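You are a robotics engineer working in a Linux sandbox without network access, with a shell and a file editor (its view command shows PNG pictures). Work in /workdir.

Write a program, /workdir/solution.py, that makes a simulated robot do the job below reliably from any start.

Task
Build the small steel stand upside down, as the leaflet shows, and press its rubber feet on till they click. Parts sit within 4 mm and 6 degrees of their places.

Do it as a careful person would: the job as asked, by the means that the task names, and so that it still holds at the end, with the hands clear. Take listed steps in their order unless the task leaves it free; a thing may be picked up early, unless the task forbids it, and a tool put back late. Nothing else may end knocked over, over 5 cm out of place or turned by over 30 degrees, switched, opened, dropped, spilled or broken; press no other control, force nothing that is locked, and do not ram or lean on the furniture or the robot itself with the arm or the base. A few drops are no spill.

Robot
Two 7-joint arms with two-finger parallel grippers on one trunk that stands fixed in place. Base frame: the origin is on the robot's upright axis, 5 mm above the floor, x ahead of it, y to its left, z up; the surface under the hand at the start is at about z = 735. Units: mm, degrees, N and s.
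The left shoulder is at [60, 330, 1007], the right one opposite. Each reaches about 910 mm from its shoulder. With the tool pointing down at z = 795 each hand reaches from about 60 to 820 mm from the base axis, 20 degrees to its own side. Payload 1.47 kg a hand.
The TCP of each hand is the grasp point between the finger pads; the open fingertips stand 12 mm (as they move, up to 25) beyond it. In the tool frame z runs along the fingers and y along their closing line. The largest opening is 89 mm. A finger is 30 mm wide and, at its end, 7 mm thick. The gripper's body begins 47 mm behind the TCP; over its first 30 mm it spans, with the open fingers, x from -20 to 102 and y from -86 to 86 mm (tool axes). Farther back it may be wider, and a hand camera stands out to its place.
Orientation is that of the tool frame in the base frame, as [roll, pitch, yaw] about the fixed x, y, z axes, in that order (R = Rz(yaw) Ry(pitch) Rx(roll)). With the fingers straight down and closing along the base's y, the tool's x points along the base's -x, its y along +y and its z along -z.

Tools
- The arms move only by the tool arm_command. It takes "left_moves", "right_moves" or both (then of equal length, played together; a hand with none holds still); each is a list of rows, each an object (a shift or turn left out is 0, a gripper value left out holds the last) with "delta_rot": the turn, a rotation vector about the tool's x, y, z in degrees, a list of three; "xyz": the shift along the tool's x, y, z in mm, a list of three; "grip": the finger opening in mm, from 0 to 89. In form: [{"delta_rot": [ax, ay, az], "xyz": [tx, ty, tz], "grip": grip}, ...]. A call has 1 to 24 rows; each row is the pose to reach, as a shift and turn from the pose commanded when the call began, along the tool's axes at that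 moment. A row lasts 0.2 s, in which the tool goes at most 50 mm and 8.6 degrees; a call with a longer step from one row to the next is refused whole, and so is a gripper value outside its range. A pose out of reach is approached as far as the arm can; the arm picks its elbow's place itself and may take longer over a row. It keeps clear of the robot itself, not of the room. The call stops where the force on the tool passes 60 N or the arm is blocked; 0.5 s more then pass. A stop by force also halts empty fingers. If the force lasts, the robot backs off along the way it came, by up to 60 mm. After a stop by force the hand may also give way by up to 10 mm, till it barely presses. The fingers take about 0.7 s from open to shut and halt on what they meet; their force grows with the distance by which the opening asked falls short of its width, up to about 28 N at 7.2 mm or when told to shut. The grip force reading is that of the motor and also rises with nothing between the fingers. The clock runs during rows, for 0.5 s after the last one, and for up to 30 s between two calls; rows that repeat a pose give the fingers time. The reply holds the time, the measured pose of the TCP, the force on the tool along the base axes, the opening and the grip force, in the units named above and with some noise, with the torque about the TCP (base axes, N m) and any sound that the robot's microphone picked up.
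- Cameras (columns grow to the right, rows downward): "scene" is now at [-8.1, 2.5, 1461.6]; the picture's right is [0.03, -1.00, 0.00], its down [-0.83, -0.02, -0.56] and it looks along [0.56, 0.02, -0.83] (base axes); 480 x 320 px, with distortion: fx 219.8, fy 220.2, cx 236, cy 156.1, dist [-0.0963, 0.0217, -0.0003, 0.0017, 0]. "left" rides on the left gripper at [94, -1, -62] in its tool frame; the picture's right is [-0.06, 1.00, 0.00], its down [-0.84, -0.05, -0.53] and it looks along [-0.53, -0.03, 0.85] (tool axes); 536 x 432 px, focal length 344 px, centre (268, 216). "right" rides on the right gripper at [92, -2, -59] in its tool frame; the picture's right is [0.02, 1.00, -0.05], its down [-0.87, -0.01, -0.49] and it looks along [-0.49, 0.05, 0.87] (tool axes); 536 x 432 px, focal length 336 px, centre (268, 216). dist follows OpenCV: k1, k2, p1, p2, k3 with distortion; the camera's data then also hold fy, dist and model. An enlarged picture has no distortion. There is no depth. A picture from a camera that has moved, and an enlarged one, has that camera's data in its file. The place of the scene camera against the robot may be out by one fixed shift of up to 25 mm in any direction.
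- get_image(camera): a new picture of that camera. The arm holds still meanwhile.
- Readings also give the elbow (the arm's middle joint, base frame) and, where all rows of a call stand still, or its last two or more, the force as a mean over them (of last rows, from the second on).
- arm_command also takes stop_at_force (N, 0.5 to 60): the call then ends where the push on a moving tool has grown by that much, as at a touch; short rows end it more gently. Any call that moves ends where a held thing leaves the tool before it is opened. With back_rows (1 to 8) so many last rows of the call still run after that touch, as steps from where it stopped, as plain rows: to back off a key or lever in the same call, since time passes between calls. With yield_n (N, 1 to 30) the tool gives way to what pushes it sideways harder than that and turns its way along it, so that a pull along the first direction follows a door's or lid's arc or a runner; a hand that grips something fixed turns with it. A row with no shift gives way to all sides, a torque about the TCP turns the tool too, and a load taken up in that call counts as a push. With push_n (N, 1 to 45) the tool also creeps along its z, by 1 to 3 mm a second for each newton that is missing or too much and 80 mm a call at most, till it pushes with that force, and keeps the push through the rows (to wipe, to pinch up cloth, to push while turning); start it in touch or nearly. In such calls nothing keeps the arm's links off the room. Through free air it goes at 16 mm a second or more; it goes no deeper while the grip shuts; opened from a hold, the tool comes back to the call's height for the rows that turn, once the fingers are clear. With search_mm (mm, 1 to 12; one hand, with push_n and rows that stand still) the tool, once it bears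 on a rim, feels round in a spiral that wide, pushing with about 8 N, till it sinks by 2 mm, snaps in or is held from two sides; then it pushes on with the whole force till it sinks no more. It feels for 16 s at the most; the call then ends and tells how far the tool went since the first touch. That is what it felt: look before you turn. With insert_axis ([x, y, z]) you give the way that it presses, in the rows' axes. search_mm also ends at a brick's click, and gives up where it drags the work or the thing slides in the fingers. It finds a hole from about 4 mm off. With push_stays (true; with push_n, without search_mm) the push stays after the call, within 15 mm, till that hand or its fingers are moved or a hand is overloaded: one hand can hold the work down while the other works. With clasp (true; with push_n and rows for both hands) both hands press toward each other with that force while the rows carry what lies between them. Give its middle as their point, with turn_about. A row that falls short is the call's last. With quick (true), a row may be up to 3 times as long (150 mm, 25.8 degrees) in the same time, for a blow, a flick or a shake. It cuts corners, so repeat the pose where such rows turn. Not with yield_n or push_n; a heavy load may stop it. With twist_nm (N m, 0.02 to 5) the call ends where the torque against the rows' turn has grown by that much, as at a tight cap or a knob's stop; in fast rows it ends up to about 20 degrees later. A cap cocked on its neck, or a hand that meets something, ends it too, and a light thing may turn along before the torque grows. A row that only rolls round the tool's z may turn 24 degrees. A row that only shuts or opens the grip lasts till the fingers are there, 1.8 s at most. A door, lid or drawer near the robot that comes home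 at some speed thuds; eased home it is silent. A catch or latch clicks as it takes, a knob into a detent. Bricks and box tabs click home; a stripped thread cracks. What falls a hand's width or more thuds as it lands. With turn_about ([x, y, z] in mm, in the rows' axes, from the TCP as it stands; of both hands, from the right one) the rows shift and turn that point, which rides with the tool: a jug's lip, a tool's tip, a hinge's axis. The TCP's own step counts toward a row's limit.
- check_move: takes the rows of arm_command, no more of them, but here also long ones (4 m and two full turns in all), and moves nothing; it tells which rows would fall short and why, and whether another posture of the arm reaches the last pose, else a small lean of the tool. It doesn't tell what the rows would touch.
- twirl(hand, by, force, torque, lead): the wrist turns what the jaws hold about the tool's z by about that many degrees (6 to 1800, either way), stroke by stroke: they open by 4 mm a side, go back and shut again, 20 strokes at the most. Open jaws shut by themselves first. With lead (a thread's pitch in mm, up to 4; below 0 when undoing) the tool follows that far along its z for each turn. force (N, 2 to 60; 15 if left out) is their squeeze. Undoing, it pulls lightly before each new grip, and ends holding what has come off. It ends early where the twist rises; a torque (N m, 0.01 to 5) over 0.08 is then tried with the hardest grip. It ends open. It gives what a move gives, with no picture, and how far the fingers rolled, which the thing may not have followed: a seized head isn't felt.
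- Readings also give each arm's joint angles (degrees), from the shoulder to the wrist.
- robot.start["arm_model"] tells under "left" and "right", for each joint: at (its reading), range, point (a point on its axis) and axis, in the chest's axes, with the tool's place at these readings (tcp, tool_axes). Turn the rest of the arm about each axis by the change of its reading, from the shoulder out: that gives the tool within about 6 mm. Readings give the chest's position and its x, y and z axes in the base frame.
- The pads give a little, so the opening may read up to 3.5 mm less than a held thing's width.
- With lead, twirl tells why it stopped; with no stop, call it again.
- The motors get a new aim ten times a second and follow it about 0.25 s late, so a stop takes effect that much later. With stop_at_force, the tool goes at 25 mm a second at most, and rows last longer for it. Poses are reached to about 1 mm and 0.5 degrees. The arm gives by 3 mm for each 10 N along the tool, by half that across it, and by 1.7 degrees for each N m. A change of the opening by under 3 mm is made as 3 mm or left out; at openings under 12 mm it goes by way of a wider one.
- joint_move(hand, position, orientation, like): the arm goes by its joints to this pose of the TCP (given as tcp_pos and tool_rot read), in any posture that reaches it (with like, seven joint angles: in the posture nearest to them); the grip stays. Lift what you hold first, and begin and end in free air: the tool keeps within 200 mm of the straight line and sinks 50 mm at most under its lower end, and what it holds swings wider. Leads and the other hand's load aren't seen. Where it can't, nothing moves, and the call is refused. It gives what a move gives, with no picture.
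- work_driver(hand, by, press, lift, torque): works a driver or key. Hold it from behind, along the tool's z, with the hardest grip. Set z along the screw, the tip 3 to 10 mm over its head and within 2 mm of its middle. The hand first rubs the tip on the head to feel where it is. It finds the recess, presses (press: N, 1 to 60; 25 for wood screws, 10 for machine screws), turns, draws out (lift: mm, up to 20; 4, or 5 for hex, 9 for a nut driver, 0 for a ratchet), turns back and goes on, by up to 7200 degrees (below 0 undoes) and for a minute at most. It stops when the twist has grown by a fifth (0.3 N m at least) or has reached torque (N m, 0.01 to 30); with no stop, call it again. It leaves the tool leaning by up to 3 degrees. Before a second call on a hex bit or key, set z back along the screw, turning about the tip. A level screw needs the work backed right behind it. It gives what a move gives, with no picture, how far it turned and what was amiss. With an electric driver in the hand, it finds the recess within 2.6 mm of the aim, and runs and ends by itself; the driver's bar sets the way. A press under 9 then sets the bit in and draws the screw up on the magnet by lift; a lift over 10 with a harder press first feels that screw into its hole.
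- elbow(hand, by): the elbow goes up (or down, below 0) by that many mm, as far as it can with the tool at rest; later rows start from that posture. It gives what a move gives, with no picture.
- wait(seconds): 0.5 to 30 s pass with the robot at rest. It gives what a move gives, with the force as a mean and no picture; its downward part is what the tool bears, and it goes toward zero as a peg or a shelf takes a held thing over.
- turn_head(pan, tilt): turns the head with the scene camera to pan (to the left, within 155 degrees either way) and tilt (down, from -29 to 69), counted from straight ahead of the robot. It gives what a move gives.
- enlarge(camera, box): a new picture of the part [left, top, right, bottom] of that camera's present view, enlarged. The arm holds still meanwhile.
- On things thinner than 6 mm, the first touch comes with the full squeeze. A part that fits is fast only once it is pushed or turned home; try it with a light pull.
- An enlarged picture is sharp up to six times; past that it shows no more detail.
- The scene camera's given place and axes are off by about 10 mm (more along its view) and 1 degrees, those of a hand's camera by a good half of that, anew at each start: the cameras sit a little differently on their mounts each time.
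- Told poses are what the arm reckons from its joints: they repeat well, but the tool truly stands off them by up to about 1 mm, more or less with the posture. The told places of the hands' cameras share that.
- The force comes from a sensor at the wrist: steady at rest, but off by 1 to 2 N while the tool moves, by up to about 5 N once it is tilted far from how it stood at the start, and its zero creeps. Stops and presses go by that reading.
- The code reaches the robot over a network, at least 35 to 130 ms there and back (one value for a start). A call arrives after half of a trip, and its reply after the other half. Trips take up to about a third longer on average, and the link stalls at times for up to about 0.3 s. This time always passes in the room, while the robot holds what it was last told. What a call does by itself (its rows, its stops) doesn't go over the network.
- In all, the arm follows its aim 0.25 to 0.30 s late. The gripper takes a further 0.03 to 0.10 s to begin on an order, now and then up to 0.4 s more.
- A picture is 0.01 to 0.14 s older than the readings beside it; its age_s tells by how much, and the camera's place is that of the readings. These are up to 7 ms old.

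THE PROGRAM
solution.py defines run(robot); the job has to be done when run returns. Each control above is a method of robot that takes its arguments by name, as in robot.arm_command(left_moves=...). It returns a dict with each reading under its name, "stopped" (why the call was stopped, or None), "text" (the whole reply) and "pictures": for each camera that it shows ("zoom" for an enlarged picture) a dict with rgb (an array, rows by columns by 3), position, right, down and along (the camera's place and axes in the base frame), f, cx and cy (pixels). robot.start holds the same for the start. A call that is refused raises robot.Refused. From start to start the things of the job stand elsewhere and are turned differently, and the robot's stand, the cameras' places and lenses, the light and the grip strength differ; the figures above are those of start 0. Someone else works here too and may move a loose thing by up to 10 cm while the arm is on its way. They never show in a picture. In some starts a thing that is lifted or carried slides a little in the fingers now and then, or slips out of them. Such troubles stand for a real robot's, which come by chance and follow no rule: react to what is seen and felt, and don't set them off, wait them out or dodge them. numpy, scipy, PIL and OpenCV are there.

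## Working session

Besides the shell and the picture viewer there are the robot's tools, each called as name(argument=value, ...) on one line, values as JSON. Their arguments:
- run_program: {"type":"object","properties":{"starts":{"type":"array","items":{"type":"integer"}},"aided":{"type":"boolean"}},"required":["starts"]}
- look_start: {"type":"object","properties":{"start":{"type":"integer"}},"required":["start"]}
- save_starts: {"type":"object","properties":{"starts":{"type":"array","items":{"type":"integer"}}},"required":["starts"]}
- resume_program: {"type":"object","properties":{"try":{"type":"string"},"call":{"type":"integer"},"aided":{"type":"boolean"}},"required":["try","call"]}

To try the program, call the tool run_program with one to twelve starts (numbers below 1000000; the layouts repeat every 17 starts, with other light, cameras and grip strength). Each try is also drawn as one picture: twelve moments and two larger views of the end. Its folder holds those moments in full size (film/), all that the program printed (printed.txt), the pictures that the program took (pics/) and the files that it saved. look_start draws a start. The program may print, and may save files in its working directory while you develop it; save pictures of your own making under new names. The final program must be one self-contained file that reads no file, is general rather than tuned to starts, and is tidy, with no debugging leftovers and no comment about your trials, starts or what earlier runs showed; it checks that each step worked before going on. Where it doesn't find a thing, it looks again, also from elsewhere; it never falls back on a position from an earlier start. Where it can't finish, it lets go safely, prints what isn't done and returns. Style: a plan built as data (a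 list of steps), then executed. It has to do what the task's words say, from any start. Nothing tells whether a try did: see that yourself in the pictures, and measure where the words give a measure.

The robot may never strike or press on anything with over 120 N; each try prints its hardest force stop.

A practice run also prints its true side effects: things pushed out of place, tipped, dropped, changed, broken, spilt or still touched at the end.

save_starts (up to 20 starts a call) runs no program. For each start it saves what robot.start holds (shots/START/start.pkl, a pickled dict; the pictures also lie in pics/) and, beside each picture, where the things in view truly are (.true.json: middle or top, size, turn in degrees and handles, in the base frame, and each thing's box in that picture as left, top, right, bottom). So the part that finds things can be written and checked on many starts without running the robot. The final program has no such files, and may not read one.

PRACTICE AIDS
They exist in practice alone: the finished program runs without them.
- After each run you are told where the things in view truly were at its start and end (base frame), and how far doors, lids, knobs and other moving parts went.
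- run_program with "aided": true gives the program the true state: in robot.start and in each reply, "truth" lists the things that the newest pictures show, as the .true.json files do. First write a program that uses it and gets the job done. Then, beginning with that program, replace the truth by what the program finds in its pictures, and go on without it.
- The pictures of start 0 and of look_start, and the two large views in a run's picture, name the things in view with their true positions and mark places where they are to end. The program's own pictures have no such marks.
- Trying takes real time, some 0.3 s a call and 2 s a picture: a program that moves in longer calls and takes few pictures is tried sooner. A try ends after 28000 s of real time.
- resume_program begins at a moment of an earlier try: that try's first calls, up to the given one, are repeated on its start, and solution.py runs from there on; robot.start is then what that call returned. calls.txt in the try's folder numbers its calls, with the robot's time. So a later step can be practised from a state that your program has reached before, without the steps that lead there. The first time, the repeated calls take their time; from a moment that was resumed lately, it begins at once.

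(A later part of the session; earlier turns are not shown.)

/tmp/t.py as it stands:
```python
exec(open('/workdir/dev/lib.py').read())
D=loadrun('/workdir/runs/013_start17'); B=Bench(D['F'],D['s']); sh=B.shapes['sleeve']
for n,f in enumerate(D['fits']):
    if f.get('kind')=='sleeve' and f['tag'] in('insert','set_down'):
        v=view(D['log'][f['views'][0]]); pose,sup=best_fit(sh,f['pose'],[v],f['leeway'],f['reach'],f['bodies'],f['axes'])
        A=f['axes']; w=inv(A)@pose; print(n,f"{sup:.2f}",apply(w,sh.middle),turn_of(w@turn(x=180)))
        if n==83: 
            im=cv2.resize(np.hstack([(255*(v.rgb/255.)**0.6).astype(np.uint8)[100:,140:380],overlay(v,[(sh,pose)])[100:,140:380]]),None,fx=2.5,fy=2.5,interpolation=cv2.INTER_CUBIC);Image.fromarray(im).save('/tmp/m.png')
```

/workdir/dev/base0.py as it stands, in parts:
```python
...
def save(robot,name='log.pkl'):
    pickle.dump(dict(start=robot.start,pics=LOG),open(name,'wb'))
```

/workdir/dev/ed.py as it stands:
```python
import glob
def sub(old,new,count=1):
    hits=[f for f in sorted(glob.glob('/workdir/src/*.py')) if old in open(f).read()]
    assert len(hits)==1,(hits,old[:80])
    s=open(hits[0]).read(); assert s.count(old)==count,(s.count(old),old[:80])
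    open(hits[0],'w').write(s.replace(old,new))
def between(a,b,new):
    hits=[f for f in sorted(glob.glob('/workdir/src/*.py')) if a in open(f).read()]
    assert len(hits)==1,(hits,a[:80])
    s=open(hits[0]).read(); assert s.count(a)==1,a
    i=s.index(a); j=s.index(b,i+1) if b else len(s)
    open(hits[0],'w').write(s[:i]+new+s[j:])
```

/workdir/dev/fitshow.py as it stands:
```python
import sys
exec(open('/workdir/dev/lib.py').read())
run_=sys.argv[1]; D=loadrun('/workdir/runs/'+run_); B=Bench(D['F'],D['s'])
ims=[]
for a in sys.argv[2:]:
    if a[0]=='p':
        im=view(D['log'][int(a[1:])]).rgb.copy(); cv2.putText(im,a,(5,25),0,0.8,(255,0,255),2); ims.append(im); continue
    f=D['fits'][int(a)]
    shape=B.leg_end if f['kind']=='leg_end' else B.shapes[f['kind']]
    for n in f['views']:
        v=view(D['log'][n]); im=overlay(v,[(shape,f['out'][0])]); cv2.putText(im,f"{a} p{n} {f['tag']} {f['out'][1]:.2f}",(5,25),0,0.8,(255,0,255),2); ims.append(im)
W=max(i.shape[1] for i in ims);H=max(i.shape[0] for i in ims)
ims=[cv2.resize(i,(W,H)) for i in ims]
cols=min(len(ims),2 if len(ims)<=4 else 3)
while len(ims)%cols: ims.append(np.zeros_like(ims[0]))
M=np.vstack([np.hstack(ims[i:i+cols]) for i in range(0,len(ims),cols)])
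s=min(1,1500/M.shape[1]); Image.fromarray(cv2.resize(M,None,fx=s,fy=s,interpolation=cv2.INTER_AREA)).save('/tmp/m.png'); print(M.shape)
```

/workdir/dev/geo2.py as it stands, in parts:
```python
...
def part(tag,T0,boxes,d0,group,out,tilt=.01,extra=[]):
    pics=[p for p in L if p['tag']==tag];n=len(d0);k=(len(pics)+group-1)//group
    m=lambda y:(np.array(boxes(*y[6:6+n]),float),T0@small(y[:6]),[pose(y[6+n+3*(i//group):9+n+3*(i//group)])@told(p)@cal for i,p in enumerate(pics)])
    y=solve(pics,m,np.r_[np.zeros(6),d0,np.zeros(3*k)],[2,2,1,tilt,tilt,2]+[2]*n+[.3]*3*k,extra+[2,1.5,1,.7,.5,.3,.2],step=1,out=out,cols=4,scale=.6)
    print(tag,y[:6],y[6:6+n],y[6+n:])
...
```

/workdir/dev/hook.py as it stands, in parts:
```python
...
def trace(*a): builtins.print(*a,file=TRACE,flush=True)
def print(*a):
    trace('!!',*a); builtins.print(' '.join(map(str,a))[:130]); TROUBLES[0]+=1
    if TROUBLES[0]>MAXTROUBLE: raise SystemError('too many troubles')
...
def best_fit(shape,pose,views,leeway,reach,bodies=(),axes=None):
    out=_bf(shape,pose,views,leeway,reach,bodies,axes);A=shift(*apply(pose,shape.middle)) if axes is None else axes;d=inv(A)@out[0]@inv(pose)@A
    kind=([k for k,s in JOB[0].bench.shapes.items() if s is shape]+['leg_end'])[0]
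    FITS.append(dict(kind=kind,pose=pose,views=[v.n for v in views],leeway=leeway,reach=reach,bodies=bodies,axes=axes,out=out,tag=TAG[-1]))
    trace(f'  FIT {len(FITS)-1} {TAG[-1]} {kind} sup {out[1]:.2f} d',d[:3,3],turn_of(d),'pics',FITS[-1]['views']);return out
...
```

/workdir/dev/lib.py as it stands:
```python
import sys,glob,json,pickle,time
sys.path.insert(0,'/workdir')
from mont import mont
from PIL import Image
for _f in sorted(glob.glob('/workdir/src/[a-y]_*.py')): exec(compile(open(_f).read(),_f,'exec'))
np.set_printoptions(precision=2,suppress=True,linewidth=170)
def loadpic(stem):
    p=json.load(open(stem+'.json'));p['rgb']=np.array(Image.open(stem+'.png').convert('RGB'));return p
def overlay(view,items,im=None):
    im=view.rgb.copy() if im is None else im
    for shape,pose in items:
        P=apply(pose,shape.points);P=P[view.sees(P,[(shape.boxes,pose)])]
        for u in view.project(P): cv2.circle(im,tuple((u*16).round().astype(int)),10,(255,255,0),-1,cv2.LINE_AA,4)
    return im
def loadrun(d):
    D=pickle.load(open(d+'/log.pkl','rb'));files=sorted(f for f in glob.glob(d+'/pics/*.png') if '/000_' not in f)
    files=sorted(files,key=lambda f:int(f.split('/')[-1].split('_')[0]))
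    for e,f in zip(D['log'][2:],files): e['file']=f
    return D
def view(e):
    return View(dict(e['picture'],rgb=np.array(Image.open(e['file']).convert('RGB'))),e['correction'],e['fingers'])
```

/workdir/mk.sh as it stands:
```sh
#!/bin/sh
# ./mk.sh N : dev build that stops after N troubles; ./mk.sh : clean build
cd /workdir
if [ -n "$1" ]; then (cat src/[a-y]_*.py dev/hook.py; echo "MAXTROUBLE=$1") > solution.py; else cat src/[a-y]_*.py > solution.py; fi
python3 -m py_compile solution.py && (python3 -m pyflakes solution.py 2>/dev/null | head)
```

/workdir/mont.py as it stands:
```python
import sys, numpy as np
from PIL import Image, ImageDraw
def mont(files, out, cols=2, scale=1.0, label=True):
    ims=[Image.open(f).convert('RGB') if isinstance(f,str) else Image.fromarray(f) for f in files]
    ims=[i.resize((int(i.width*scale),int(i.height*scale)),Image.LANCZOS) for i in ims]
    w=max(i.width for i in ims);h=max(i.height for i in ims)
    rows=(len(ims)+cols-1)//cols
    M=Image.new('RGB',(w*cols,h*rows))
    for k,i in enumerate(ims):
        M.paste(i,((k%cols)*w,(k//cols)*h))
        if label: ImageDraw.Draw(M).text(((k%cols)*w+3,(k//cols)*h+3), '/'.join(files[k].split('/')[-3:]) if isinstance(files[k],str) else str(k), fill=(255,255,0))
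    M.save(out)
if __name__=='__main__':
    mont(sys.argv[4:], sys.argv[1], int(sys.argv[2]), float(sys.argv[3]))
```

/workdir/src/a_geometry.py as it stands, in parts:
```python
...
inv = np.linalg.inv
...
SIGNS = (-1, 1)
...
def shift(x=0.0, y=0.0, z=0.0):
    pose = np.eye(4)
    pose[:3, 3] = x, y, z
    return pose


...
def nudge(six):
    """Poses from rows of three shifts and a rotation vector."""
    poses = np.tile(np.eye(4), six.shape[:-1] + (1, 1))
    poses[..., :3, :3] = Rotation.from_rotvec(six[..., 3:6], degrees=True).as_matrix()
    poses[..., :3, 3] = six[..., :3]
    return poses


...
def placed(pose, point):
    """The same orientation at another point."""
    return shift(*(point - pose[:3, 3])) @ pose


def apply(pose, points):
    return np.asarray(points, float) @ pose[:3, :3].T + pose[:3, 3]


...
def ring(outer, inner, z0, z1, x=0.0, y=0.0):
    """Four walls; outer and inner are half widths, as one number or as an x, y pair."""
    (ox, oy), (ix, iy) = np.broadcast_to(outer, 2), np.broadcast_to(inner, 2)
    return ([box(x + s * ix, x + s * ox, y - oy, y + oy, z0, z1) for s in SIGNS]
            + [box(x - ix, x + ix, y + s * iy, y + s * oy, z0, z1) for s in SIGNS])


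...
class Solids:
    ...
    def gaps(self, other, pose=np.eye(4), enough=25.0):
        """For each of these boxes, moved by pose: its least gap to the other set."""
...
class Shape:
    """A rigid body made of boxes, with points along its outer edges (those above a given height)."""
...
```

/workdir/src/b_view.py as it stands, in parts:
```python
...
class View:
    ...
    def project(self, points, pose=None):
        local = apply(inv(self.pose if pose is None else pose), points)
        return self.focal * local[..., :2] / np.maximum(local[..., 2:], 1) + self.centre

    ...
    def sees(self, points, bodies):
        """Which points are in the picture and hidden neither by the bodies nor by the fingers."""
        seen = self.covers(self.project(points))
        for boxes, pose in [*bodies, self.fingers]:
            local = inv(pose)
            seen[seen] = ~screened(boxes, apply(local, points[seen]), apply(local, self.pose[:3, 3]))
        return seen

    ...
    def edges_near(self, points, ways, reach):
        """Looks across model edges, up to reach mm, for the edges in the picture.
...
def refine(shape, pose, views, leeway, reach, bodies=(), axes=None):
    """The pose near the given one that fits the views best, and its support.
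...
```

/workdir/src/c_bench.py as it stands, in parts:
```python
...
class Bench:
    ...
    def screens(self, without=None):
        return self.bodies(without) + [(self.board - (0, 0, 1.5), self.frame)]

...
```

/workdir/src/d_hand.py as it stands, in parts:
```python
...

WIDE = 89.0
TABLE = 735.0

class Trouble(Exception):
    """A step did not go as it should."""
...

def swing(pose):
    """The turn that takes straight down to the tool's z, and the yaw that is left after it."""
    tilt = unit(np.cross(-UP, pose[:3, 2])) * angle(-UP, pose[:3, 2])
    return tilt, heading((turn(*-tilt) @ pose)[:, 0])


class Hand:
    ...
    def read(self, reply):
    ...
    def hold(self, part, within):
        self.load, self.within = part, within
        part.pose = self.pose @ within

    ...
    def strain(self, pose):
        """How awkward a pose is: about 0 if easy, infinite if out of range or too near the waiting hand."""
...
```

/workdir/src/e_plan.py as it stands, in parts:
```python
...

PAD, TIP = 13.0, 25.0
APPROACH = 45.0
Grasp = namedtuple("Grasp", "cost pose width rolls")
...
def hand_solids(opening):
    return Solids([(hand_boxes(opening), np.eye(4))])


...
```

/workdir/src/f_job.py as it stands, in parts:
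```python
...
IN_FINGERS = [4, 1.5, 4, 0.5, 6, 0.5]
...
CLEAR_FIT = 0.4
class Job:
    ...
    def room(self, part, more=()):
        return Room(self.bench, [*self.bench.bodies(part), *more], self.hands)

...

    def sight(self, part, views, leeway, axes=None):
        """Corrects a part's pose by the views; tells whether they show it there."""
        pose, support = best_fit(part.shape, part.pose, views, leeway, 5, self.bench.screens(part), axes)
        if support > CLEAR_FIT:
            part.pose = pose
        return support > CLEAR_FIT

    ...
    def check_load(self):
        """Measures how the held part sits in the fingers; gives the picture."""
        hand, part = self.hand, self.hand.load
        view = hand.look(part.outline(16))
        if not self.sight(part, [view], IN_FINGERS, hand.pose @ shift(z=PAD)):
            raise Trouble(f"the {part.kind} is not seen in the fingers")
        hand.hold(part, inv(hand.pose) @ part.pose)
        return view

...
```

View /tmp/m.png

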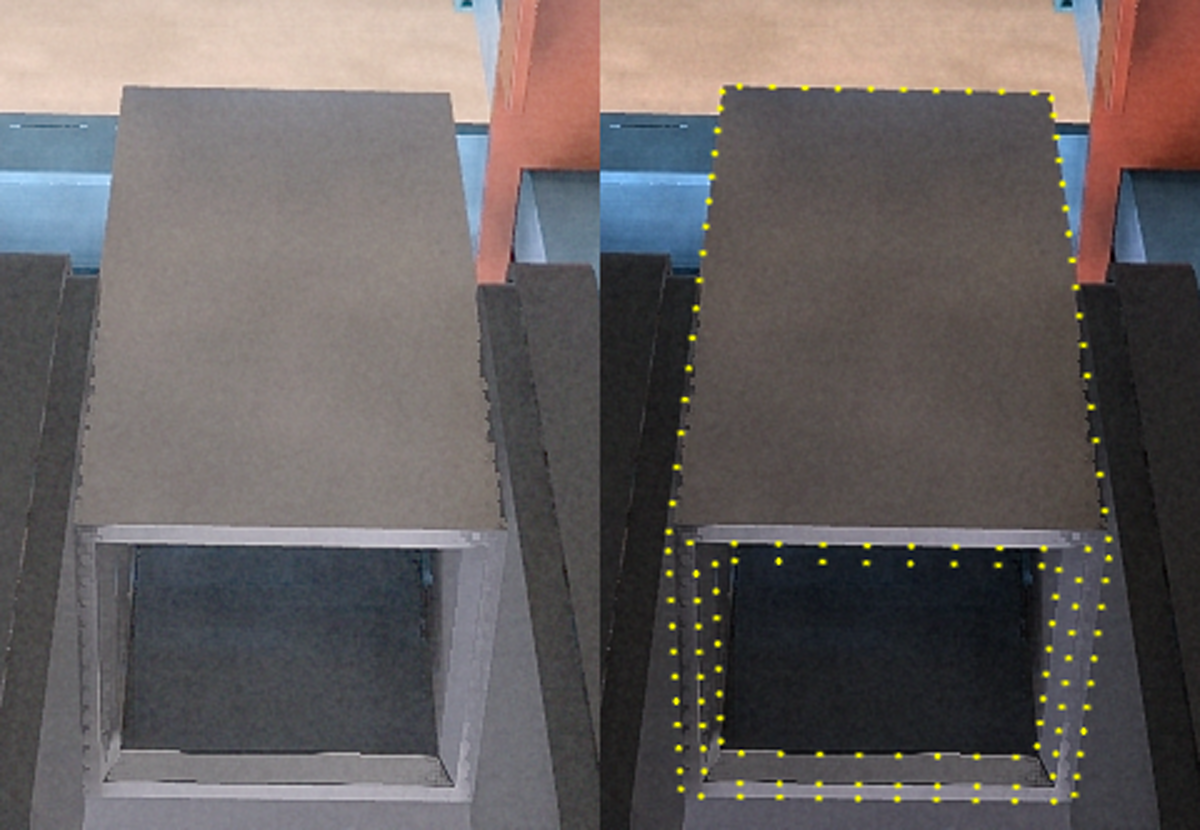

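```bash
cd /workdir && cat > /tmp/p.py <<'EOF'
exec(open('/workdir/dev/ed.py').read())
between("    steps = [np.zeros(6)] + [s * step","def evidence",'''    steps = [np.zeros(6)] + [s * step for step in np.diag(leeway) if step.max() > 1.5 for s in SIGNS]
    for share, reach in (1, reach), (0.3, 1.2):
        for step in steps:
            if best[1] > 0.85:
                break
            fit = refine(shape, axes @ nudge(share * step) @ inv(axes) @ pose, views, leeway, reach, bodies, axes)
            if fit[1] > best[1] + 0.03 * share:
                best = fit
        pose = best[0]
    return best


''')
between("        if not np.isfinite(hand.strain(seat @ inv(hand.within))","        for offset in",'''        tool = seat @ inv(hand.within)
        if np.isinf(hand.strain(tool)) or hand_solids(round(hand.opening)).gaps(self.room(part).things, tool).min() < 0:
            raise Trouble(f"the {part.kind} has slid too far in the fingers")
''')
EOF
python3 /tmp/p.py; time python3 /tmp/t.py
```

```text
83 0.69 [-1.97 -0.67 14.12] [-0.16  1.95 -0.44]
85 0.69 [-1.91 -0.65 13.96] [-0.11  1.97  0.04]
88 0.60 [ 2.68 -0.24  9.54] [ 0.09 15.02 -0.15]
90 0.65 [ 3.03 -0.76  9.33] [-0.28 16.28 -0.28]
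93 0.66 [ 2.11 -0.75  9.09] [-0.18 16.36 -0.34]
95 0.61 [ 1.95 -1.03  8.97] [-0.33 16.42 -0.37]
98 0.69 [ 1.1  -0.83  9.65] [-0.31 15.   -0.37]
100 0.66 [ 1.62 -0.64  9.82] [-0.27 14.89 -0.37]
103 0.59 [ 1.44 -0.49  9.41] [-0.21 13.48 -0.26]
real	0m3.257s
user	0m3.346s
sys	0m0.092s
```

```bash
cd /workdir && cat > /tmp/t2.py <<'EOF'
exec(open('/workdir/dev/lib.py').read())
D=loadrun('/workdir/runs/013_start17'); s=D['s']
fits=[f for f in D['fits'] if f.get('kind')=='sleeve' and f['tag'] in('pick','insert')]
V=[view(D['log'][f['views'][0]]) for f in fits]
def model(o,lip,i,d,h):
    return ring(o,i,d,h-d)+(ring(o,lip,0,d)+ring(o,lip,h-d,h))
def fit(sh,f,v):
    p0=placed(f['pose'],f['out'][0][:3,3]) if f['tag']=='insert' else f['out'][0]
    return refine(sh,p0,[v],[2,2,2,0.1,0.1,0.1],1.8)
def score(p,show=False):
    sh=Shape(np.array(model(*p))*s,2.5); out=[]
    for f,v in zip(fits,V):
        pose,sup=fit(sh,f,v)
        P=apply(pose,sh.points);W=sh.ways@pose[:3,:3].T;seen=v.sees(P,[(sh.boxes,pose)])
        px,n,fo=v.edges_near(P[seen],W[seen],0.4); e=((px-v.project(P[seen]))*n).sum(1)
        out.append((fo*np.exp(-e**2/1.5)).mean())
    if show: print(np.array(out))
    return np.mean(out)
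for h in (40.4,40.7,41,41.3,41.6,41.9): print(h,score([13.1,11.5,10.5,1.4,h],True))
p=[13.1,11.5,10.5,1.4,41]
sh=Shape(np.array(model(*p))*s,2.5);f,v=fits[1],V[1];pose,sup=fit(sh,f,v);print(sup,apply(inv(f['axes'])@pose,sh.middle))
Image.fromarray(cv2.resize(overlay(v,[(sh,pose)],(255*(v.rgb/255.)**0.6).astype(np.uint8))[100:,140:380],None,fx=2.5,fy=2.5,interpolation=cv2.INTER_CUBIC)).save('/tmp/m.png')
EOF
python3 /tmp/t2.py
```

```text
[0.82 0.61 0.85 0.63 0.85 0.53 0.84 0.69 0.85 0.54]
40.4 0.721514670929147
[0.85 0.65 0.86 0.63 0.85 0.65 0.86 0.69 0.86 0.61]
40.7 0.7515174997728203
[0.86 0.65 0.89 0.67 0.89 0.68 0.88 0.73 0.89 0.65]
41 0.7811573216085345
[0.86 0.67 0.89 0.69 0.9  0.67 0.89 0.8  0.9  0.68]
41.3 0.7959491946407754
[0.84 0.65 0.86 0.7  0.88 0.74 0.86 0.8  0.88 0.66]
41.6 0.7863146374495632
[0.81 0.59 0.86 0.68 0.86 0.73 0.86 0.77 0.86 0.64]
41.9 0.7653655902797196
0.5714285714285714 [-0.99 -0.73 13.44]
```

View /tmp/m.png

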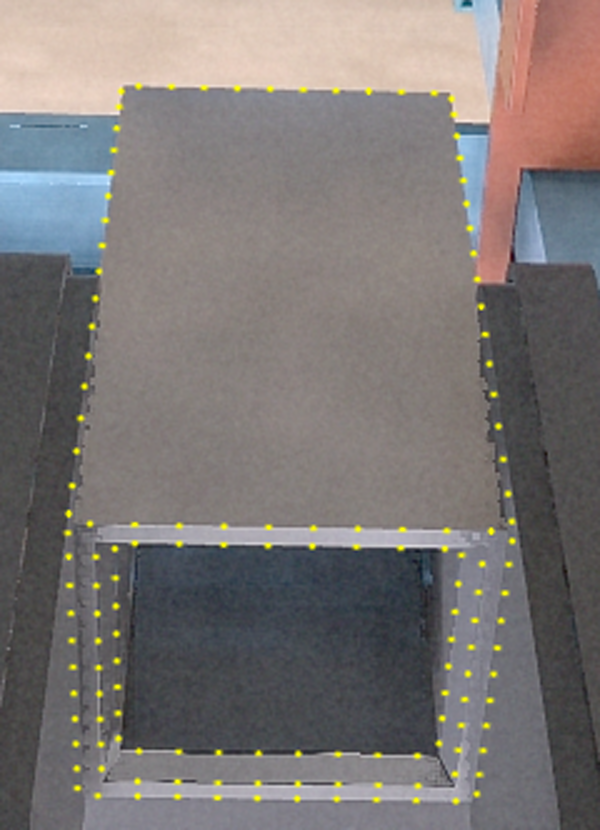

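```bash
cd /workdir && cat > /tmp/p.py <<'EOF'
exec(open('/workdir/dev/ed.py').read())
sub('''def swing(pose):''','''def pinched(shape, within):
    """The shape as it looks between the pads, into which its sides sink a little."""
    shape, points = copy.copy(shape), apply(within, shape.points)
    depth = TIP - points[:, 2]
    sunk = (abs(points[:, 0]) < 15) & (abs(depth - 20) < 20) & (abs(shape.points[:, 1]) > shape.boxes[0, 1, 1] - 0.1)
    shape.points = shape.points - np.outer(0.023 * depth * sunk * np.sign(shape.points[:, 1]), (0, 1, 0))
    return shape


def swing(pose):''')
sub("PAD, TIP = 13.0, 25.0\n","")
sub("WIDE = 89.0\n","PAD, TIP = 13.0, 25.0\n")
sub('''        if not self.sight(part, [view], IN_FINGERS, hand.pose @ shift(z=PAD)):
            raise Trouble(f"the {part.kind} is not seen in the fingers")
        hand.hold(part, inv(hand.pose) @ part.pose)
''','''        pose, support = best_fit(pinched(part.shape, hand.within), part.pose, [view], IN_FINGERS, 5,
                                 self.bench.screens(part), hand.pose @ shift(z=PAD))
        if support < CLEAR_FIT:
            raise Trouble(f"the {part.kind} is not seen in the fingers")
        hand.hold(part, inv(hand.pose) @ pose)
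''')
sub("def sight(self, part, views, leeway, axes=None):","def sight(self, part, views, leeway):")
sub("leeway, 5, self.bench.screens(part), axes)","leeway, 5, self.bench.screens(part))")
EOF
python3 /tmp/p.py; sed -i "s/if s is shape\]/if s.boxes is shape.boxes]/" dev/hook.py; sed -i "s/best_fit(sh,/best_fit(pinched(sh,shift(z=PAD)@inv(f['axes'])@f['pose']),/" /tmp/t.py; python3 /tmp/t.py; grep -n '^> fit' runs/013_start17/trace.txt | tail -5 | head -1; grep -B4 -m1 "^> fit ('sleeve'" runs/013_start17/trace.txt | cut -c1-100;  grep -A3 -m1 "^> fit ('sleeve'" runs/013_start17/trace.txt | cut -c1-100; sed -n 362,368p runs/013_start17/calls.txt
```

```text
83 0.74 [-1.19 -0.65 13.63] [-0.05 -0.31 -0.29]
85 0.77 [-1.21 -0.59 13.53] [-0.07 -0.3  -0.25]
88 0.77 [ 3.27 -0.27  8.77] [ 0.08 14.09 -0.17]
90 0.69 [ 3.03 -0.71  9.45] [-0.11 14.99 -0.24]
93 0.67 [ 2.1  -0.72  9.1 ] [ 0.05 16.37 -0.07]
95 0.66 [ 1.98 -0.97  9.03] [-0.08 15.01 -0.24]
98 0.69 [ 1.09 -0.79  9.67] [ 0.29 14.91  0.14]
100 0.65 [ 1.66 -0.63  9.65] [-0.12 16.19 -0.28]
103 0.68 [ 1.48 -0.43  9.26] [ 0.11 14.91 -0.08]
676:> fit ('sleeve', 1) (real 479)
    l #363 t=514.9 [461.3  57.6 926.3] tilt [0. 0.] yaw 6.7 q [ 22   5  13 118  -1  57  42] d442 ey2
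    pic 103 f 397.2
  FIT 80 insert short rail sup 0.71 d [-0.41 -0.23  0.05] [0.07 0.19 0.03] pics [103]
< insert short rail 0 off [-0.61 -0.09 -0.45] tilt 0.5
> fit ('sleeve', 1) (real 479)
> fit ('sleeve', 1) (real 479)
> inspect sleeve [ 635.39 -198.94  764.92] (real 481)
    l #365 t=518.2 [461.3  57.5 980.4] tilt [0. 0.] yaw 6.7 q [ 22   2  13 112  -1  66  41] d465 ey2
    l #366 t=521.6 [ 589.  -148.5  983.9] tilt [-25.7 -15.1] yaw -59.9 q [ 22  30  23  86  -2  37 -1
362 513.3 s arm_command
363 514.9 s arm_command
364 515.0 s enlarge
365 518.2 s arm_command
366 521.6 s arm_command
367 521.7 s get_image
368 521.8 s enlarge
```

```bash
cd /workdir && ./mk.sh 4
```

```text
(no output)
```

run_program(starts=[17,2])

```text
start 17: the program ran to its end; ended at 1160 s after 827 calls; force stops 0; side effects: st foot1 is still touched; picture: runs/014_start17/film.png
truly, at the start (base frame, mm): stand leg middle [476.0, 253.0, 827.0], turned 97.0 degrees; square sleeve middle [620.0, 58.0, 766.0], turned 97.0 degrees; stand leg middle [544.0, -341.0, 827.0], turned 97.0 degrees; square sleeve middle [636.0, -199.0, 766.0], turned -162.0 degrees; stand leg middle [620.0, -332.0, 827.0], turned 97.0 degrees; square sleeve middle [361.0, -294.0, 766.0], turned 81.0 degrees; stand leg middle [551.0, 261.0, 827.0], turned 97.0 degrees; square sleeve middle [267.0, 248.0, 766.0], turned -166.0 degrees; long rail middle [429.0, 120.0, 753.0], turned 14.0 degrees; long rail middle [441.0, 178.0, 753.0], turned -165.0 degrees; short rail middle [504.0, -247.0, 753.0], turned 32.0 degrees; short rail middle [301.0, -140.0, 753.0], turned -84.0 degrees; rubber foot middle [431.0, 309.0, 756.0], turned 108.0 degrees; rubber foot middle [599.0, -381.0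, 756.0], turned -70.0 degrees; rubber foot middle [367.0, 278.0, 756.0], turned -152.0 degrees; stand frame middle [463.0, -49.0, 765.0], turned -83.0 degrees
truly, at the end (base frame, mm): square sleeve middle [528.0, 64.0, 877.0], turned 97.0 degrees; stand leg middle [399.0, -164.0, 830.0], turned 7.0 degrees; square sleeve middle [553.0, -146.0, 877.0], turned -83.0 degrees; square sleeve middle [399.0, -165.0, 877.0], turned -173.0 degrees; square sleeve middle [374.0, 46.0, 877.0], turned -173.0 degrees; long rail middle [386.0, -59.0, 858.0], turned 96.0 degrees; long rail middle [540.0, -42.0, 858.0], turned 97.0 degrees; short rail middle [476.0, -155.0, 861.0], turned 6.0 degrees; short rail middle [451.0, 55.0, 861.0], turned 7.0 degrees; rubber foot middle [528.0, 65.0, 908.0], turned 7.0 degrees; rubber foot middle [376.0, -196.0, 967.0], turned -174.0 degrees; rubber foot middle [553.0, -146.0, 908.0], turned 7.0 degrees; rubber foot middle [374.0, 47.0, 908.0], turned 97.0 degrees; stand frame middle [463.0, -50.0, 765.0], turned -83.0 degrees; stand kit board middle [463.0, -49.0, 753.0], turned -83.0 degrees
fit leg 2: the leg would not go on
fit long rail 1: the long rail was no longer there
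fit foot 4: the foot would not go on
fit foot 4: the foot was no longer there
fit foot 4: the left arm fell short of its aim

start 2: the program ran to its end; ended at 562 s after 365 calls; force stops 0; side effects: st long0 is still touched; picture: runs/014_start2/film.png
truly, at the start (base frame, mm): stand leg middle [555.0, 227.0, 836.0], turned 178.0 degrees; square sleeve middle [619.0, -21.0, 774.0], turned -146.0 degrees; stand leg middle [526.0, -375.0, 836.0], turned 87.0 degrees; square sleeve middle [350.0, -261.0, 774.0], turned 19.0 degrees; stand leg middle [602.0, -379.0, 836.0], turned 87.0 degrees; square sleeve middle [647.0, -327.0, 774.0], turned 82.0 degrees; stand leg middle [632.0, 223.0, 836.0], turned 87.0 degrees; square sleeve middle [680.0, 240.0, 774.0], turned -155.0 degrees; long rail middle [511.0, 97.0, 761.0], turned -174.0 degrees; long rail middle [512.0, 175.0, 761.0], turned 177.0 degrees; short rail middle [649.0, -260.0, 761.0], turned 34.0 degrees; short rail middle [368.0, -332.0, 761.0], turned -154.0 degrees; rubber foot middle [602.0, 290.0, 764.0], turned 110.0 degrees; rubber foot middle [643.0, -446.0, 764.0], turned -170.0 degrees; rubber foot middle [296.0, -455.0, 764.0], turned -42.0 degrees; rubber foot middle [447.0, 257.0, 764.0], turned 87.0 degrees
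truly, at the end (base frame, mm): stand leg middle [419.0, 39.0, 838.0], turned 87.0 degrees; square sleeve middle [371.0, 274.0, 774.0], turned -3.0 degrees; stand leg middle [409.0, -174.0, 838.0], turned 87.0 degrees; square sleeve middle [350.0, -261.0, 774.0], turned 19.0 degrees; stand leg middle [566.0, -183.0, 838.0], turned 87.0 degrees; square sleeve middle [647.0, -327.0, 774.0], turned 82.0 degrees; stand leg middle [576.0, 32.0, 838.0], turned -3.0 degrees; square sleeve middle [680.0, 240.0, 774.0], turned -155.0 degrees; long rail middle [518.0, -243.0, 971.0], turned -93.0 degrees; long rail middle [512.0, 175.0, 761.0], turned 177.0 degrees; short rail middle [649.0, -260.0, 761.0], turned 34.0 degrees; short rail middle [368.0, -332.0, 761.0], turned -154.0 degrees; rubber foot middle [602.0, 290.0, 764.0], turned 110.0 degrees; rubber foot middle [643.0, -446.0, 764.0], turned -170.0 degrees; rubber foot middle [296.0, -455.0, 764.0], turned -42.0 degrees; rubber foot middle [447.0, 257.0, 764.0], turned 87.0 degrees
fit long rail 1: the long rail is not seen in the fingers
fit long rail 1: the long rail was no longer there
fit long rail 1: the long rail is not seen in the fingers
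fit long rail 1: the long rail is not seen in the fingers
fit long rail 1: the long rail is not seen in the fingers
```

```bash
cd /workdir; cat > dev/ctx.sh <<'EOF'
#!/bin/sh
# ctx.sh run pattern before [nth] [after]
f=runs/$1/trace.txt; n=$(grep -n -E "$2" $f | sed -n "${4:-1}p" | cut -d: -f1)
sed -n "$((n-$3)),$((n+${5:-0}))p" $f | grep -v -E '^    pic|^> (feel|line_up|find_mouths|thread)|^< trouble' | sed -E 's/ t=[0-9.]+//; s/ q \[[^]]*\]//; s/ +/ /g; s/\(real [0-9]+\)//' | cut -c1-${W:-170}
EOF
chmod +x dev/ctx.sh; dev/ctx.sh 014_start17 'thread leg False' 22 1 16; grep -E '^< thread' runs/014_start17/trace.txt | cut -c10- | tr '\n' ','
```

```text
 FIT 16 find_mouths frame sup 0.75 d [-0.61 0.29 -1.14] [-0.01 -0.08 0.37] pics [36]
< find_mouths [ 0.22 0.64 33.72]
 r #106 [ 396.4 -164.4 946.2] tilt [ 0.3 -0.5] yaw 6.9 d350 ey-326 F [ 0.4 0.3 -0.7] o 18.9 
 FIT 17 insert leg sup 0.64 d [-2.44 -0.15 0.42] [ 0.03 3.14 -0.11] pics [38]
 FIT 18 find_mouths frame sup 0.80 d [-0.82 0.28 -0.99] [-0.01 -0.03 0.35] pics [36, 38]
< find_mouths [ 0.18 0.85 33.87]
 r #108 [ 400.5 -163.5 940.3] tilt [0.3 2.7] yaw 6.6 d362 ey-323 F [ 0.3 0.2 -0.5] o 18.9 
 r #109 [ 400.3 -163.8 946.3] tilt [0. 3.1] yaw 6.6 d368 ey-323 F [ 0.4 0.4 -0.6] o 18.9 
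 r #110 [ 400.4 -163.7 940.5] tilt [-0.2 2.4] yaw 6.6 d362 ey-323 F [ 0.5 0.3 -0.4] o 18.9 
 r #111 [ 399.4 -163.3 950.3] tilt [-0. 3.] yaw 6.6 d369 ey-323 F [ 0.4 0.3 -0.7] o 18.9 
 r #112 [ 400.1 -163.6 940.4] tilt [0.2 2.5] yaw 6.6 d362 ey-323 F [ 0.5 0.3 -0.7] o 18.9 
 r #113 [ 400.8 -163.2 948.1] tilt [-0. 2.9] yaw 6.6 d368 ey-323 F [ 0.3 0.2 -0.8] o 18.9 
 r #114 [ 400.6 -163.2 940.2] tilt [0.2 2.5] yaw 7.2 d362 ey-323 F [ 0.4 0.4 -0.8] o 18.9 
< line_up [[0.83, 0.81, -0.08]]
 r #115 [ 399.7 -163.9 935.8] tilt [0.2 2.5] yaw 6.7 d359 ey-323 F [0.5 0.3 0.6] o 18.9 ['stopped in row 5 (right hand): the force on the tool changed by as much as was a
< feel True [-0.52 -0.34 4.02] [ 0.18 -0.17 0.03]
 r #116 [ 401. -164.3 948.1] tilt [0.1 2.8] yaw 6.6 d368 ey-323 F [ 0.5 0.4 -0.6] o 18.9 
< thread leg False
 r #117 [ 399.4 -163.7 946.8] tilt [-0. 2.8] yaw 6.7 d366 ey-323 F [ 0.3 0.3 -0.6] o 18.9 
 FIT 19 insert leg sup 0.56 d [ 0.11 -0.32 -0.02] [-0.21 0.38 0.02] pics [39]
 FIT 20 find_mouths frame sup 0.79 d [-0.84 0.27 -1.21] [-0. -0.06 0.38] pics [36, 39]
< find_mouths [ 0.17 0.86 33.65]
 r #119 [ 400.3 -163.2 939.4] tilt [-0. 2.8] yaw 6.7 d363 ey-322 F [ 0.2 0.5 -0.3] o 18.9 
 r #120 [ 400.6 -164.4 946.8] tilt [0.4 3.2] yaw 6.7 d367 ey-323 F [ 0.3 0.2 -0.7] o 18.9 
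 r #121 [ 399.8 -164. 939.9] tilt [0.4 3.2] yaw 6.7 d363 ey-323 F [ 0.3 0.4 -0.4] o 18.9 
 r #122 [ 400.4 -164. 949.6] tilt [-0. 2.9] yaw 6.6 d369 ey-323 F [ 0.3 0.2 -0.6] o 18.9 
 r #123 [ 400.5 -163.9 940.7] tilt [-0. 2.9] yaw 6.7 d364 ey-323 F [ 0.2 0.4 -0.4] o 18.9 
 r #124 [ 400.6 -164. 947.1] tilt [0.2 3.5] yaw 6.7 d370 ey-323 F [ 0.3 0.2 -0.5] o 18.9 
 r #125 [ 399.6 -163.4 940.5] tilt [0.4 3.1] yaw 6.7 d363 ey-323 F [ 0.4 0.4 -0.5] o 18.9 
< line_up [[-0.5, 1.18, 0.47]]
leg True,leg False,leg False,leg False,leg False,leg False,leg False,leg True,leg True,leg True,long rail True,long rail True,short rail True,short rail True,sleeve True,sleeve True,sleeve True,sleeve True,foot True,foot True,foot True,foot False,foot False,foot False,foot False,foot False,foot False,
```

```bash
cd /workdir && grep -E 'FIT (1[5-9]|2[0-9]) ' runs/014_start17/trace.txt | grep -v frame| cut -c1-110; python3 dev/fitshow.py 014_start17 15 17 p38 21
```

```text
  FIT 15 insert leg sup 0.57 d [ 0.56 -0.36  0.34] [-0.39 -0.53 -0.13] pics [37]
  FIT 17 insert leg sup 0.64 d [-2.44 -0.15  0.42] [ 0.03  3.14 -0.11] pics [38]
  FIT 19 insert leg sup 0.56 d [ 0.11 -0.32 -0.02] [-0.21  0.38  0.02] pics [39]
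  FIT 21 insert leg sup 0.61 d [-2.05  0.51 -0.83] [ 0.67  0.82 -0.03] pics [40]
  FIT 23 insert leg sup 0.63 d [-0.26 -0.47  0.03] [-0.08 -0.29  0.06] pics [41]
  FIT 25 insert leg sup 0.53 d [0.33 0.59 0.74] [ 0.61  2.15 -0.09] pics [42]
  FIT 27 insert leg sup 0.56 d [-0.22  0.04 -0.04] [0.32 0.78 0.02] pics [43]
  FIT 29 set_down leg sup 0.53 d [ 4.42 -0.25 -0.13] [-1.08 -7.3   0.01] pics [44]
(864, 1072, 3)
```

View /tmp/m.png

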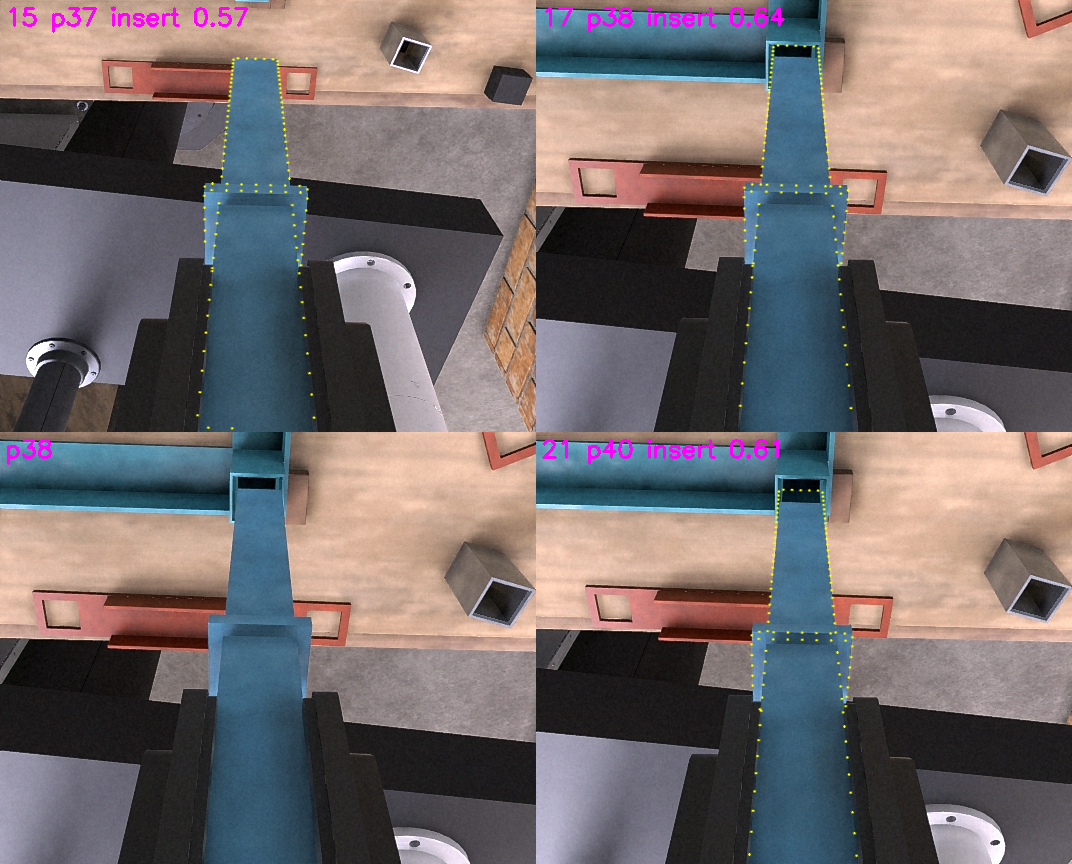

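```bash
cd /workdir && grep -E 'FIT .* long rail|^!!|^> pick (long|sl)' runs/014_start2/trace.txt | cut -c1-110; echo; grep -E 'FIT .* (foot|long rail)|^!!|^> pick foot|< insert (sl|fo)' runs/014_start17/trace.txt | sed -E 's/ +/ /g'| cut -c1-100
```

```text
> pick sleeve cost 0.8 left w25 lean -15 [-6.  0. 42.] open 45/39 (real 84)
  FIT 44 inspect long rail sup 0.72 d [1.6  0.83 0.11] [-0.05  0.07  0.56] pics [64]
> pick long rail cost 0.3 right w31 lean 0 [-10.   0.  27.] open 51/45 (real 346)
  FIT 45 pick long rail sup 0.63 d [ 0.7   0.58 -0.16] [ 0.   -0.    0.14] pics [65]
  FIT 46 insert long rail sup 0.33 d [-1.69 -0.3   1.09] [-0.   -0.22 -0.26] pics [70]
!! fit long rail 1: the long rail is not seen in the fingers
  FIT 47 set_down long rail sup 0.14 d [ 1.6  -0.2  -0.71] [-0.08  2.93  0.11] pics [71]
  FIT 48 inspect long rail sup 0.67 d [-0.83 -0.83 -0.82] [-0.6  -0.06  0.18] pics [73]
> pick long rail cost 0.1 right w31 lean 0 [10.  0. 27.] open 51/45 (real 392)
  FIT 49 pick long rail sup 0.25 d [-2.66  8.59  0.01] [-0.   -0.    0.16] pics [74]
!! fit long rail 1: the long rail was no longer there
  FIT 51 inspect long rail sup 0.73 d [-0.2   0.53 -1.06] [-0.13 -0.38  0.04] pics [79]
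> pick long rail cost 0.2 right w31 lean 0 [10.  0. 27.] open 51/45 (real 409)
  FIT 52 pick long rail sup 0.55 d [-0.25  0.78 -0.14] [-0.  -0.   0.1] pics [80]
  FIT 53 insert long rail sup 0.20 d [ 0.05 -0.46  0.3 ] [-0.12  0.11 -0.15] pics [85]
!! fit long rail 1: the long rail is not seen in the fingers
  FIT 54 set_down long rail sup 0.20 d [-0.2  -0.42  0.62] [-0.03  0.38 -0.3 ] pics [86]
  FIT 55 inspect long rail sup 0.68 d [ 0.18 -0.92  0.07] [-0.31 -0.02  0.2 ] pics [88]
> pick long rail cost 0.1 right w31 lean 0 [10.  0. 27.] open 51/45 (real 459)
  FIT 56 pick long rail sup 0.63 d [ 0.44  0.94 -0.48] [0.   0.   0.08] pics [89]
  FIT 57 insert long rail sup 0.10 d [-0.19 -0.33  2.7 ] [-0.05 -3.04  0.38] pics [94]
!! fit long rail 1: the long rail is not seen in the fingers
  FIT 58 set_down long rail sup 0.27 d [-0.29 -0.65  3.36] [-0.03  1.27 -0.28] pics [95]
  FIT 59 inspect long rail sup 0.60 d [-0.01 -0.88 -3.02] [-0.7  -0.28  0.28] pics [97]
> pick long rail cost 0.2 right w31 lean 0 [10.  0. 27.] open 51/45 (real 507)
  FIT 60 pick long rail sup 0.58 d [ 0.19  1.41 -0.27] [-0.   -0.    0.08] pics [98]
  FIT 61 insert long rail sup 0.10 d [ 5.61 -0.    1.18] [-0.04 -0.04  0.96] pics [103]
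!! fit long rail 1: the long rail is not seen in the fingers

!! fit leg 2: the leg would not go on
 FIT 55 inspect long rail sup 0.69 d [ 0.47 0.09 -0.17] [-0.55 -0.07 -0.04] pics [72]
 FIT 56 pick long rail sup 0.08 d [2.08 1.47 0.22] [ 0. -0. -0.21] pics [73]
!! fit long rail 1: the long rail was no longer there
 FIT 58 inspect long rail sup 0.75 d [ 0.27 -0.38 0.1 ] [-0.58 -0.35 -0.02] pics [78]
 FIT 59 pick long rail sup 0.67 d [ 0.64 0.29 -0.26] [-0. 0. 0.] pics [79]
 FIT 60 insert long rail sup 0.69 d [-0.75 1.12 0.13] [ 0.63 -0.21 0.06] pics [84]
 FIT 63 insert long rail sup 0.69 d [ 0.33 -0.41 0.46] [ 0.03 -0.21 0.02] pics [85]
 FIT 66 thread long rail sup 0.63 d [-0.68 -0.11 -0.4 ] [0.12 0.06 0.04] pics [86]
 FIT 67 insert long rail sup 0.46 d [-0.45 0.11 -0.81] [-0.07 0.08 -0.06] pics [87]
 FIT 68 inspect long rail sup 0.74 d [ 0.23 -0.04 -0.42] [-0.49 -0.09 -0.03] pics [89]
 FIT 69 pick long rail sup 0.61 d [-0.26 1.32 -0.83] [-0. -0. 0.39] pics [90]
 FIT 70 insert long rail sup 0.53 d [ 0.09 -0.62 0.97] [-0.25 0.05 -0.25] pics [95]
 FIT 73 insert long rail sup 0.55 d [-0.43 -0.1 -0.15] [-0.2 0.11 0.01] pics [96]
 FIT 76 thread long rail sup 0.68 d [ 0.15 -0.14 -0.14] [-0.15 -0.11 -0.07] pics [97]
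 FIT 77 insert long rail sup 0.38 d [-0.53 -0.03 -0.55] [-0.15 -0.21 0.16] pics [98]
 FIT 78 insert long rail sup 0.42 d [-0.56 0.02 -0.79] [-0.14 -0.34 0.11] pics [98, 99]
< insert sleeve 1 off [ 0.32 1.22 -2.1 ] tilt 0.2
< insert sleeve 3 off [ 0.35 -1.23 -1.95] tilt 0.2
< insert sleeve 2 off [-0.44 -0.62 -1.14] tilt 0.0
< insert sleeve 0 off [-0.84 -0.56 -1.11] tilt 0.6
 FIT 131 inspect foot sup 0.73 d [-0.63 0.55 4.61] [7.66 0.91 0.12] pics [159]
 FIT 132 inspect foot sup 0.77 d [ 0.63 -0.87 -4.39] [-7.86 -0.95 -0.1 ] pics [159, 160, 161]
> pick foot cost 0.1 left w27 lean -15 [ 3. 0. 32.] open 47/41 (real 907)
 FIT 133 pick foot sup 0.74 d [ 0.42 -0.25 0.55] [-0. 0. -0.] pics [162]
 FIT 134 insert foot sup 0.63 d [0.16 1.09 0.14] [-0.66 -0.57 -0.13] pics [165]
 FIT 136 insert foot sup 0.57 d [-0.75 -0.54 -0.37] [0.28 2.11 0.27] pics [166]
 FIT 138 thread foot sup 0.55 d [ 0.06 0.03 -0.08] [0.21 0.25 0.06] pics [167]
 FIT 139 insert foot sup 0.78 d [-0.48 1.3 0.11] [-0.14 0.12 -0.64] pics [168]
< insert foot 0 off [-0.48 0.12 1.65] tilt 0.4
 FIT 140 inspect foot sup 0.73 d [-0.8 -0.91 4.43] [-4.75 5.4 -0.22] pics [170]
 FIT 141 inspect foot sup 0.74 d [ 0.96 0.73 -4.94] [ 3.57 -5.13 0.32] pics [170, 171, 172]
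> pick foot cost 0.3 left w27 lean -15 [ 3. 0. 32.] open 47/41 (real 974)
 FIT 142 pick foot sup 0.70 d [ 0.39 -0.43 0.63] [ 0. -0. -0.07] pics [173]
 FIT 143 insert foot sup 0.63 d [-0.59 0.22 -0.29] [-0.22 -2.28 0.3 ] pics [176]
 FIT 145 insert foot sup 0.60 d [ 0.7 0.28 -0.96] [-0.23 1.6 -0.1 ] pics [177]
 FIT 147 thread foot sup 0.54 d [-0.18 0.02 -0.07] [0.09 2.23 0.04] pics [178]
 FIT 148 insert foot sup 0.74 d [-0.2 1.08 -0.26] [ 0.26 -0.22 0.37] pics [179]
< insert foot 2 off [-0.25 -0.36 0.92] tilt 0.1
 FIT 149 inspect foot sup 0.79 d [-0.04 0.1 0.39] [-0.77 2.25 0.35] pics [181]
> pick foot cost 0.0 right w27 lean 0 [ 0. 0. 28.] open 47/41 (real 1033)
 FIT 150 pick foot sup 0.79 d [ 0.44 0.72 -0.35] [-0. 0. 0.06] pics [182]
 FIT 151 insert foot sup 0.65 d [-0.52 -0.36 1.38] [ 0.16 -2.55 -0.25] pics [185]
 FIT 153 insert foot sup 0.63 d [-0.41 -0.23 0.32] [ 0. -1.36 -0.04] pics [186]
 FIT 155 thread foot sup 0.70 d [ 1.05 0.12 -2.18] [-0.03 5.71 0.11] pics [187]
 FIT 156 insert foot sup 0.81 d [-0.82 -0.09 -0.62] [ 0.29 -2.03 0.28] pics [188]
< insert foot 1 off [0.08 1.25 0.65] tilt 2.3
 FIT 157 inspect foot sup 0.73 d [0.05 1.16 0.1 ] [-0.29 0.96 0.05] pics [190]
> pick foot cost 0.3 right w27 lean -30 [ 6. 0. 33.] open 47/41 (real 1091)
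 FIT 158 pick foot sup 0.69 d [-1.65 0.63 0.33] [ 0. -0. 0.16] pics [191]
 FIT 159 insert foot sup 0.52 d [ 1.86 -1.48 -2.73] [ 0.08 0.6 -0.12] pics [194]
 FIT 161 insert foot sup 0.46 d [ 1.26 -0.15 -2.17] [-0.02 -3.1 -0.06] pics [195]
 FIT 163 insert foot sup 0.50 d [ 1.17 -0.02 -1.5 ] [-0.05 -2.14 -0.04] pics [196]
 FIT 165 insert foot sup 0.54 d [-0.07 0.15 -0.68] [-0.14 -0.61 -0.01] pics [197]
 FIT 167 insert foot sup 0.50 d [ 0.44 -0.09 -0.02] [-0. -0.66 -0.1 ] pics [198]
 FIT 169 insert foot sup 0.46 d [-0.67 0.15 0.28] [-0.09 0.83 -0.02] pics [199]
 FIT 171 insert foot sup 0.50 d [ 0.26 -0.37 -0.42] [ 0.06 -0.14 -0.14] pics [200]
!! fit foot 4: the foot would not go on
 FIT 173 inspect foot sup 0.51 d [ 0.87 -0.13 -0.24] [-1.86 -1.59 0.38] pics [202]
 FIT 174 inspect foot sup 0.68 d [-0.52 0.11 -5.39] [ 8.01 5.71 -2.72] pics [202, 203, 204]
> pick foot cost 1.3 right w27 lean 30 [-6. 0. 33.] open 47/41 (real 1205)
 FIT 175 pick foot sup 0.00 d [ 0. -0. 0.] [ 0. -0. 0.] pics [205]
!! fit foot 4: the foot was no longer there
 FIT 176 set_down foot sup 0.23 d [5.7 1.42 2.48] [ 0.12 -0.94 -0.03] pics [206]
 FIT 178 inspect foot sup 0.75 d [ 0.73 1.73 -0.03] [ 0.4 0.3 -0.17] pics [211]
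 FIT 179 inspect foot sup 0.79 d [ 0.19 -0.25 -0.1 ] [-0.47 -0.39 -0.11] pics [211, 212, 213]
> pick foot cost 2.0 left w27 lean 60 [-20. 0. 29.] open 47/41 (real 1253)
 FIT 180 pick foot sup 0.58 d [ 0.52 -1.25 0.26] [-0. 0. -0.4] pics [214]
!! fit foot 4: the left arm fell short of its aim
```

```bash
cd /workdir && python3 dev/fitshow.py 014_start2 46 53 57 49; cp /tmp/m.png /tmp/m2.png; python3 dev/fitshow.py 014_start17 131 133 136 151 159 163 173 175 139
```

```text
(864, 1072, 3)
(1296, 1608, 3)
```

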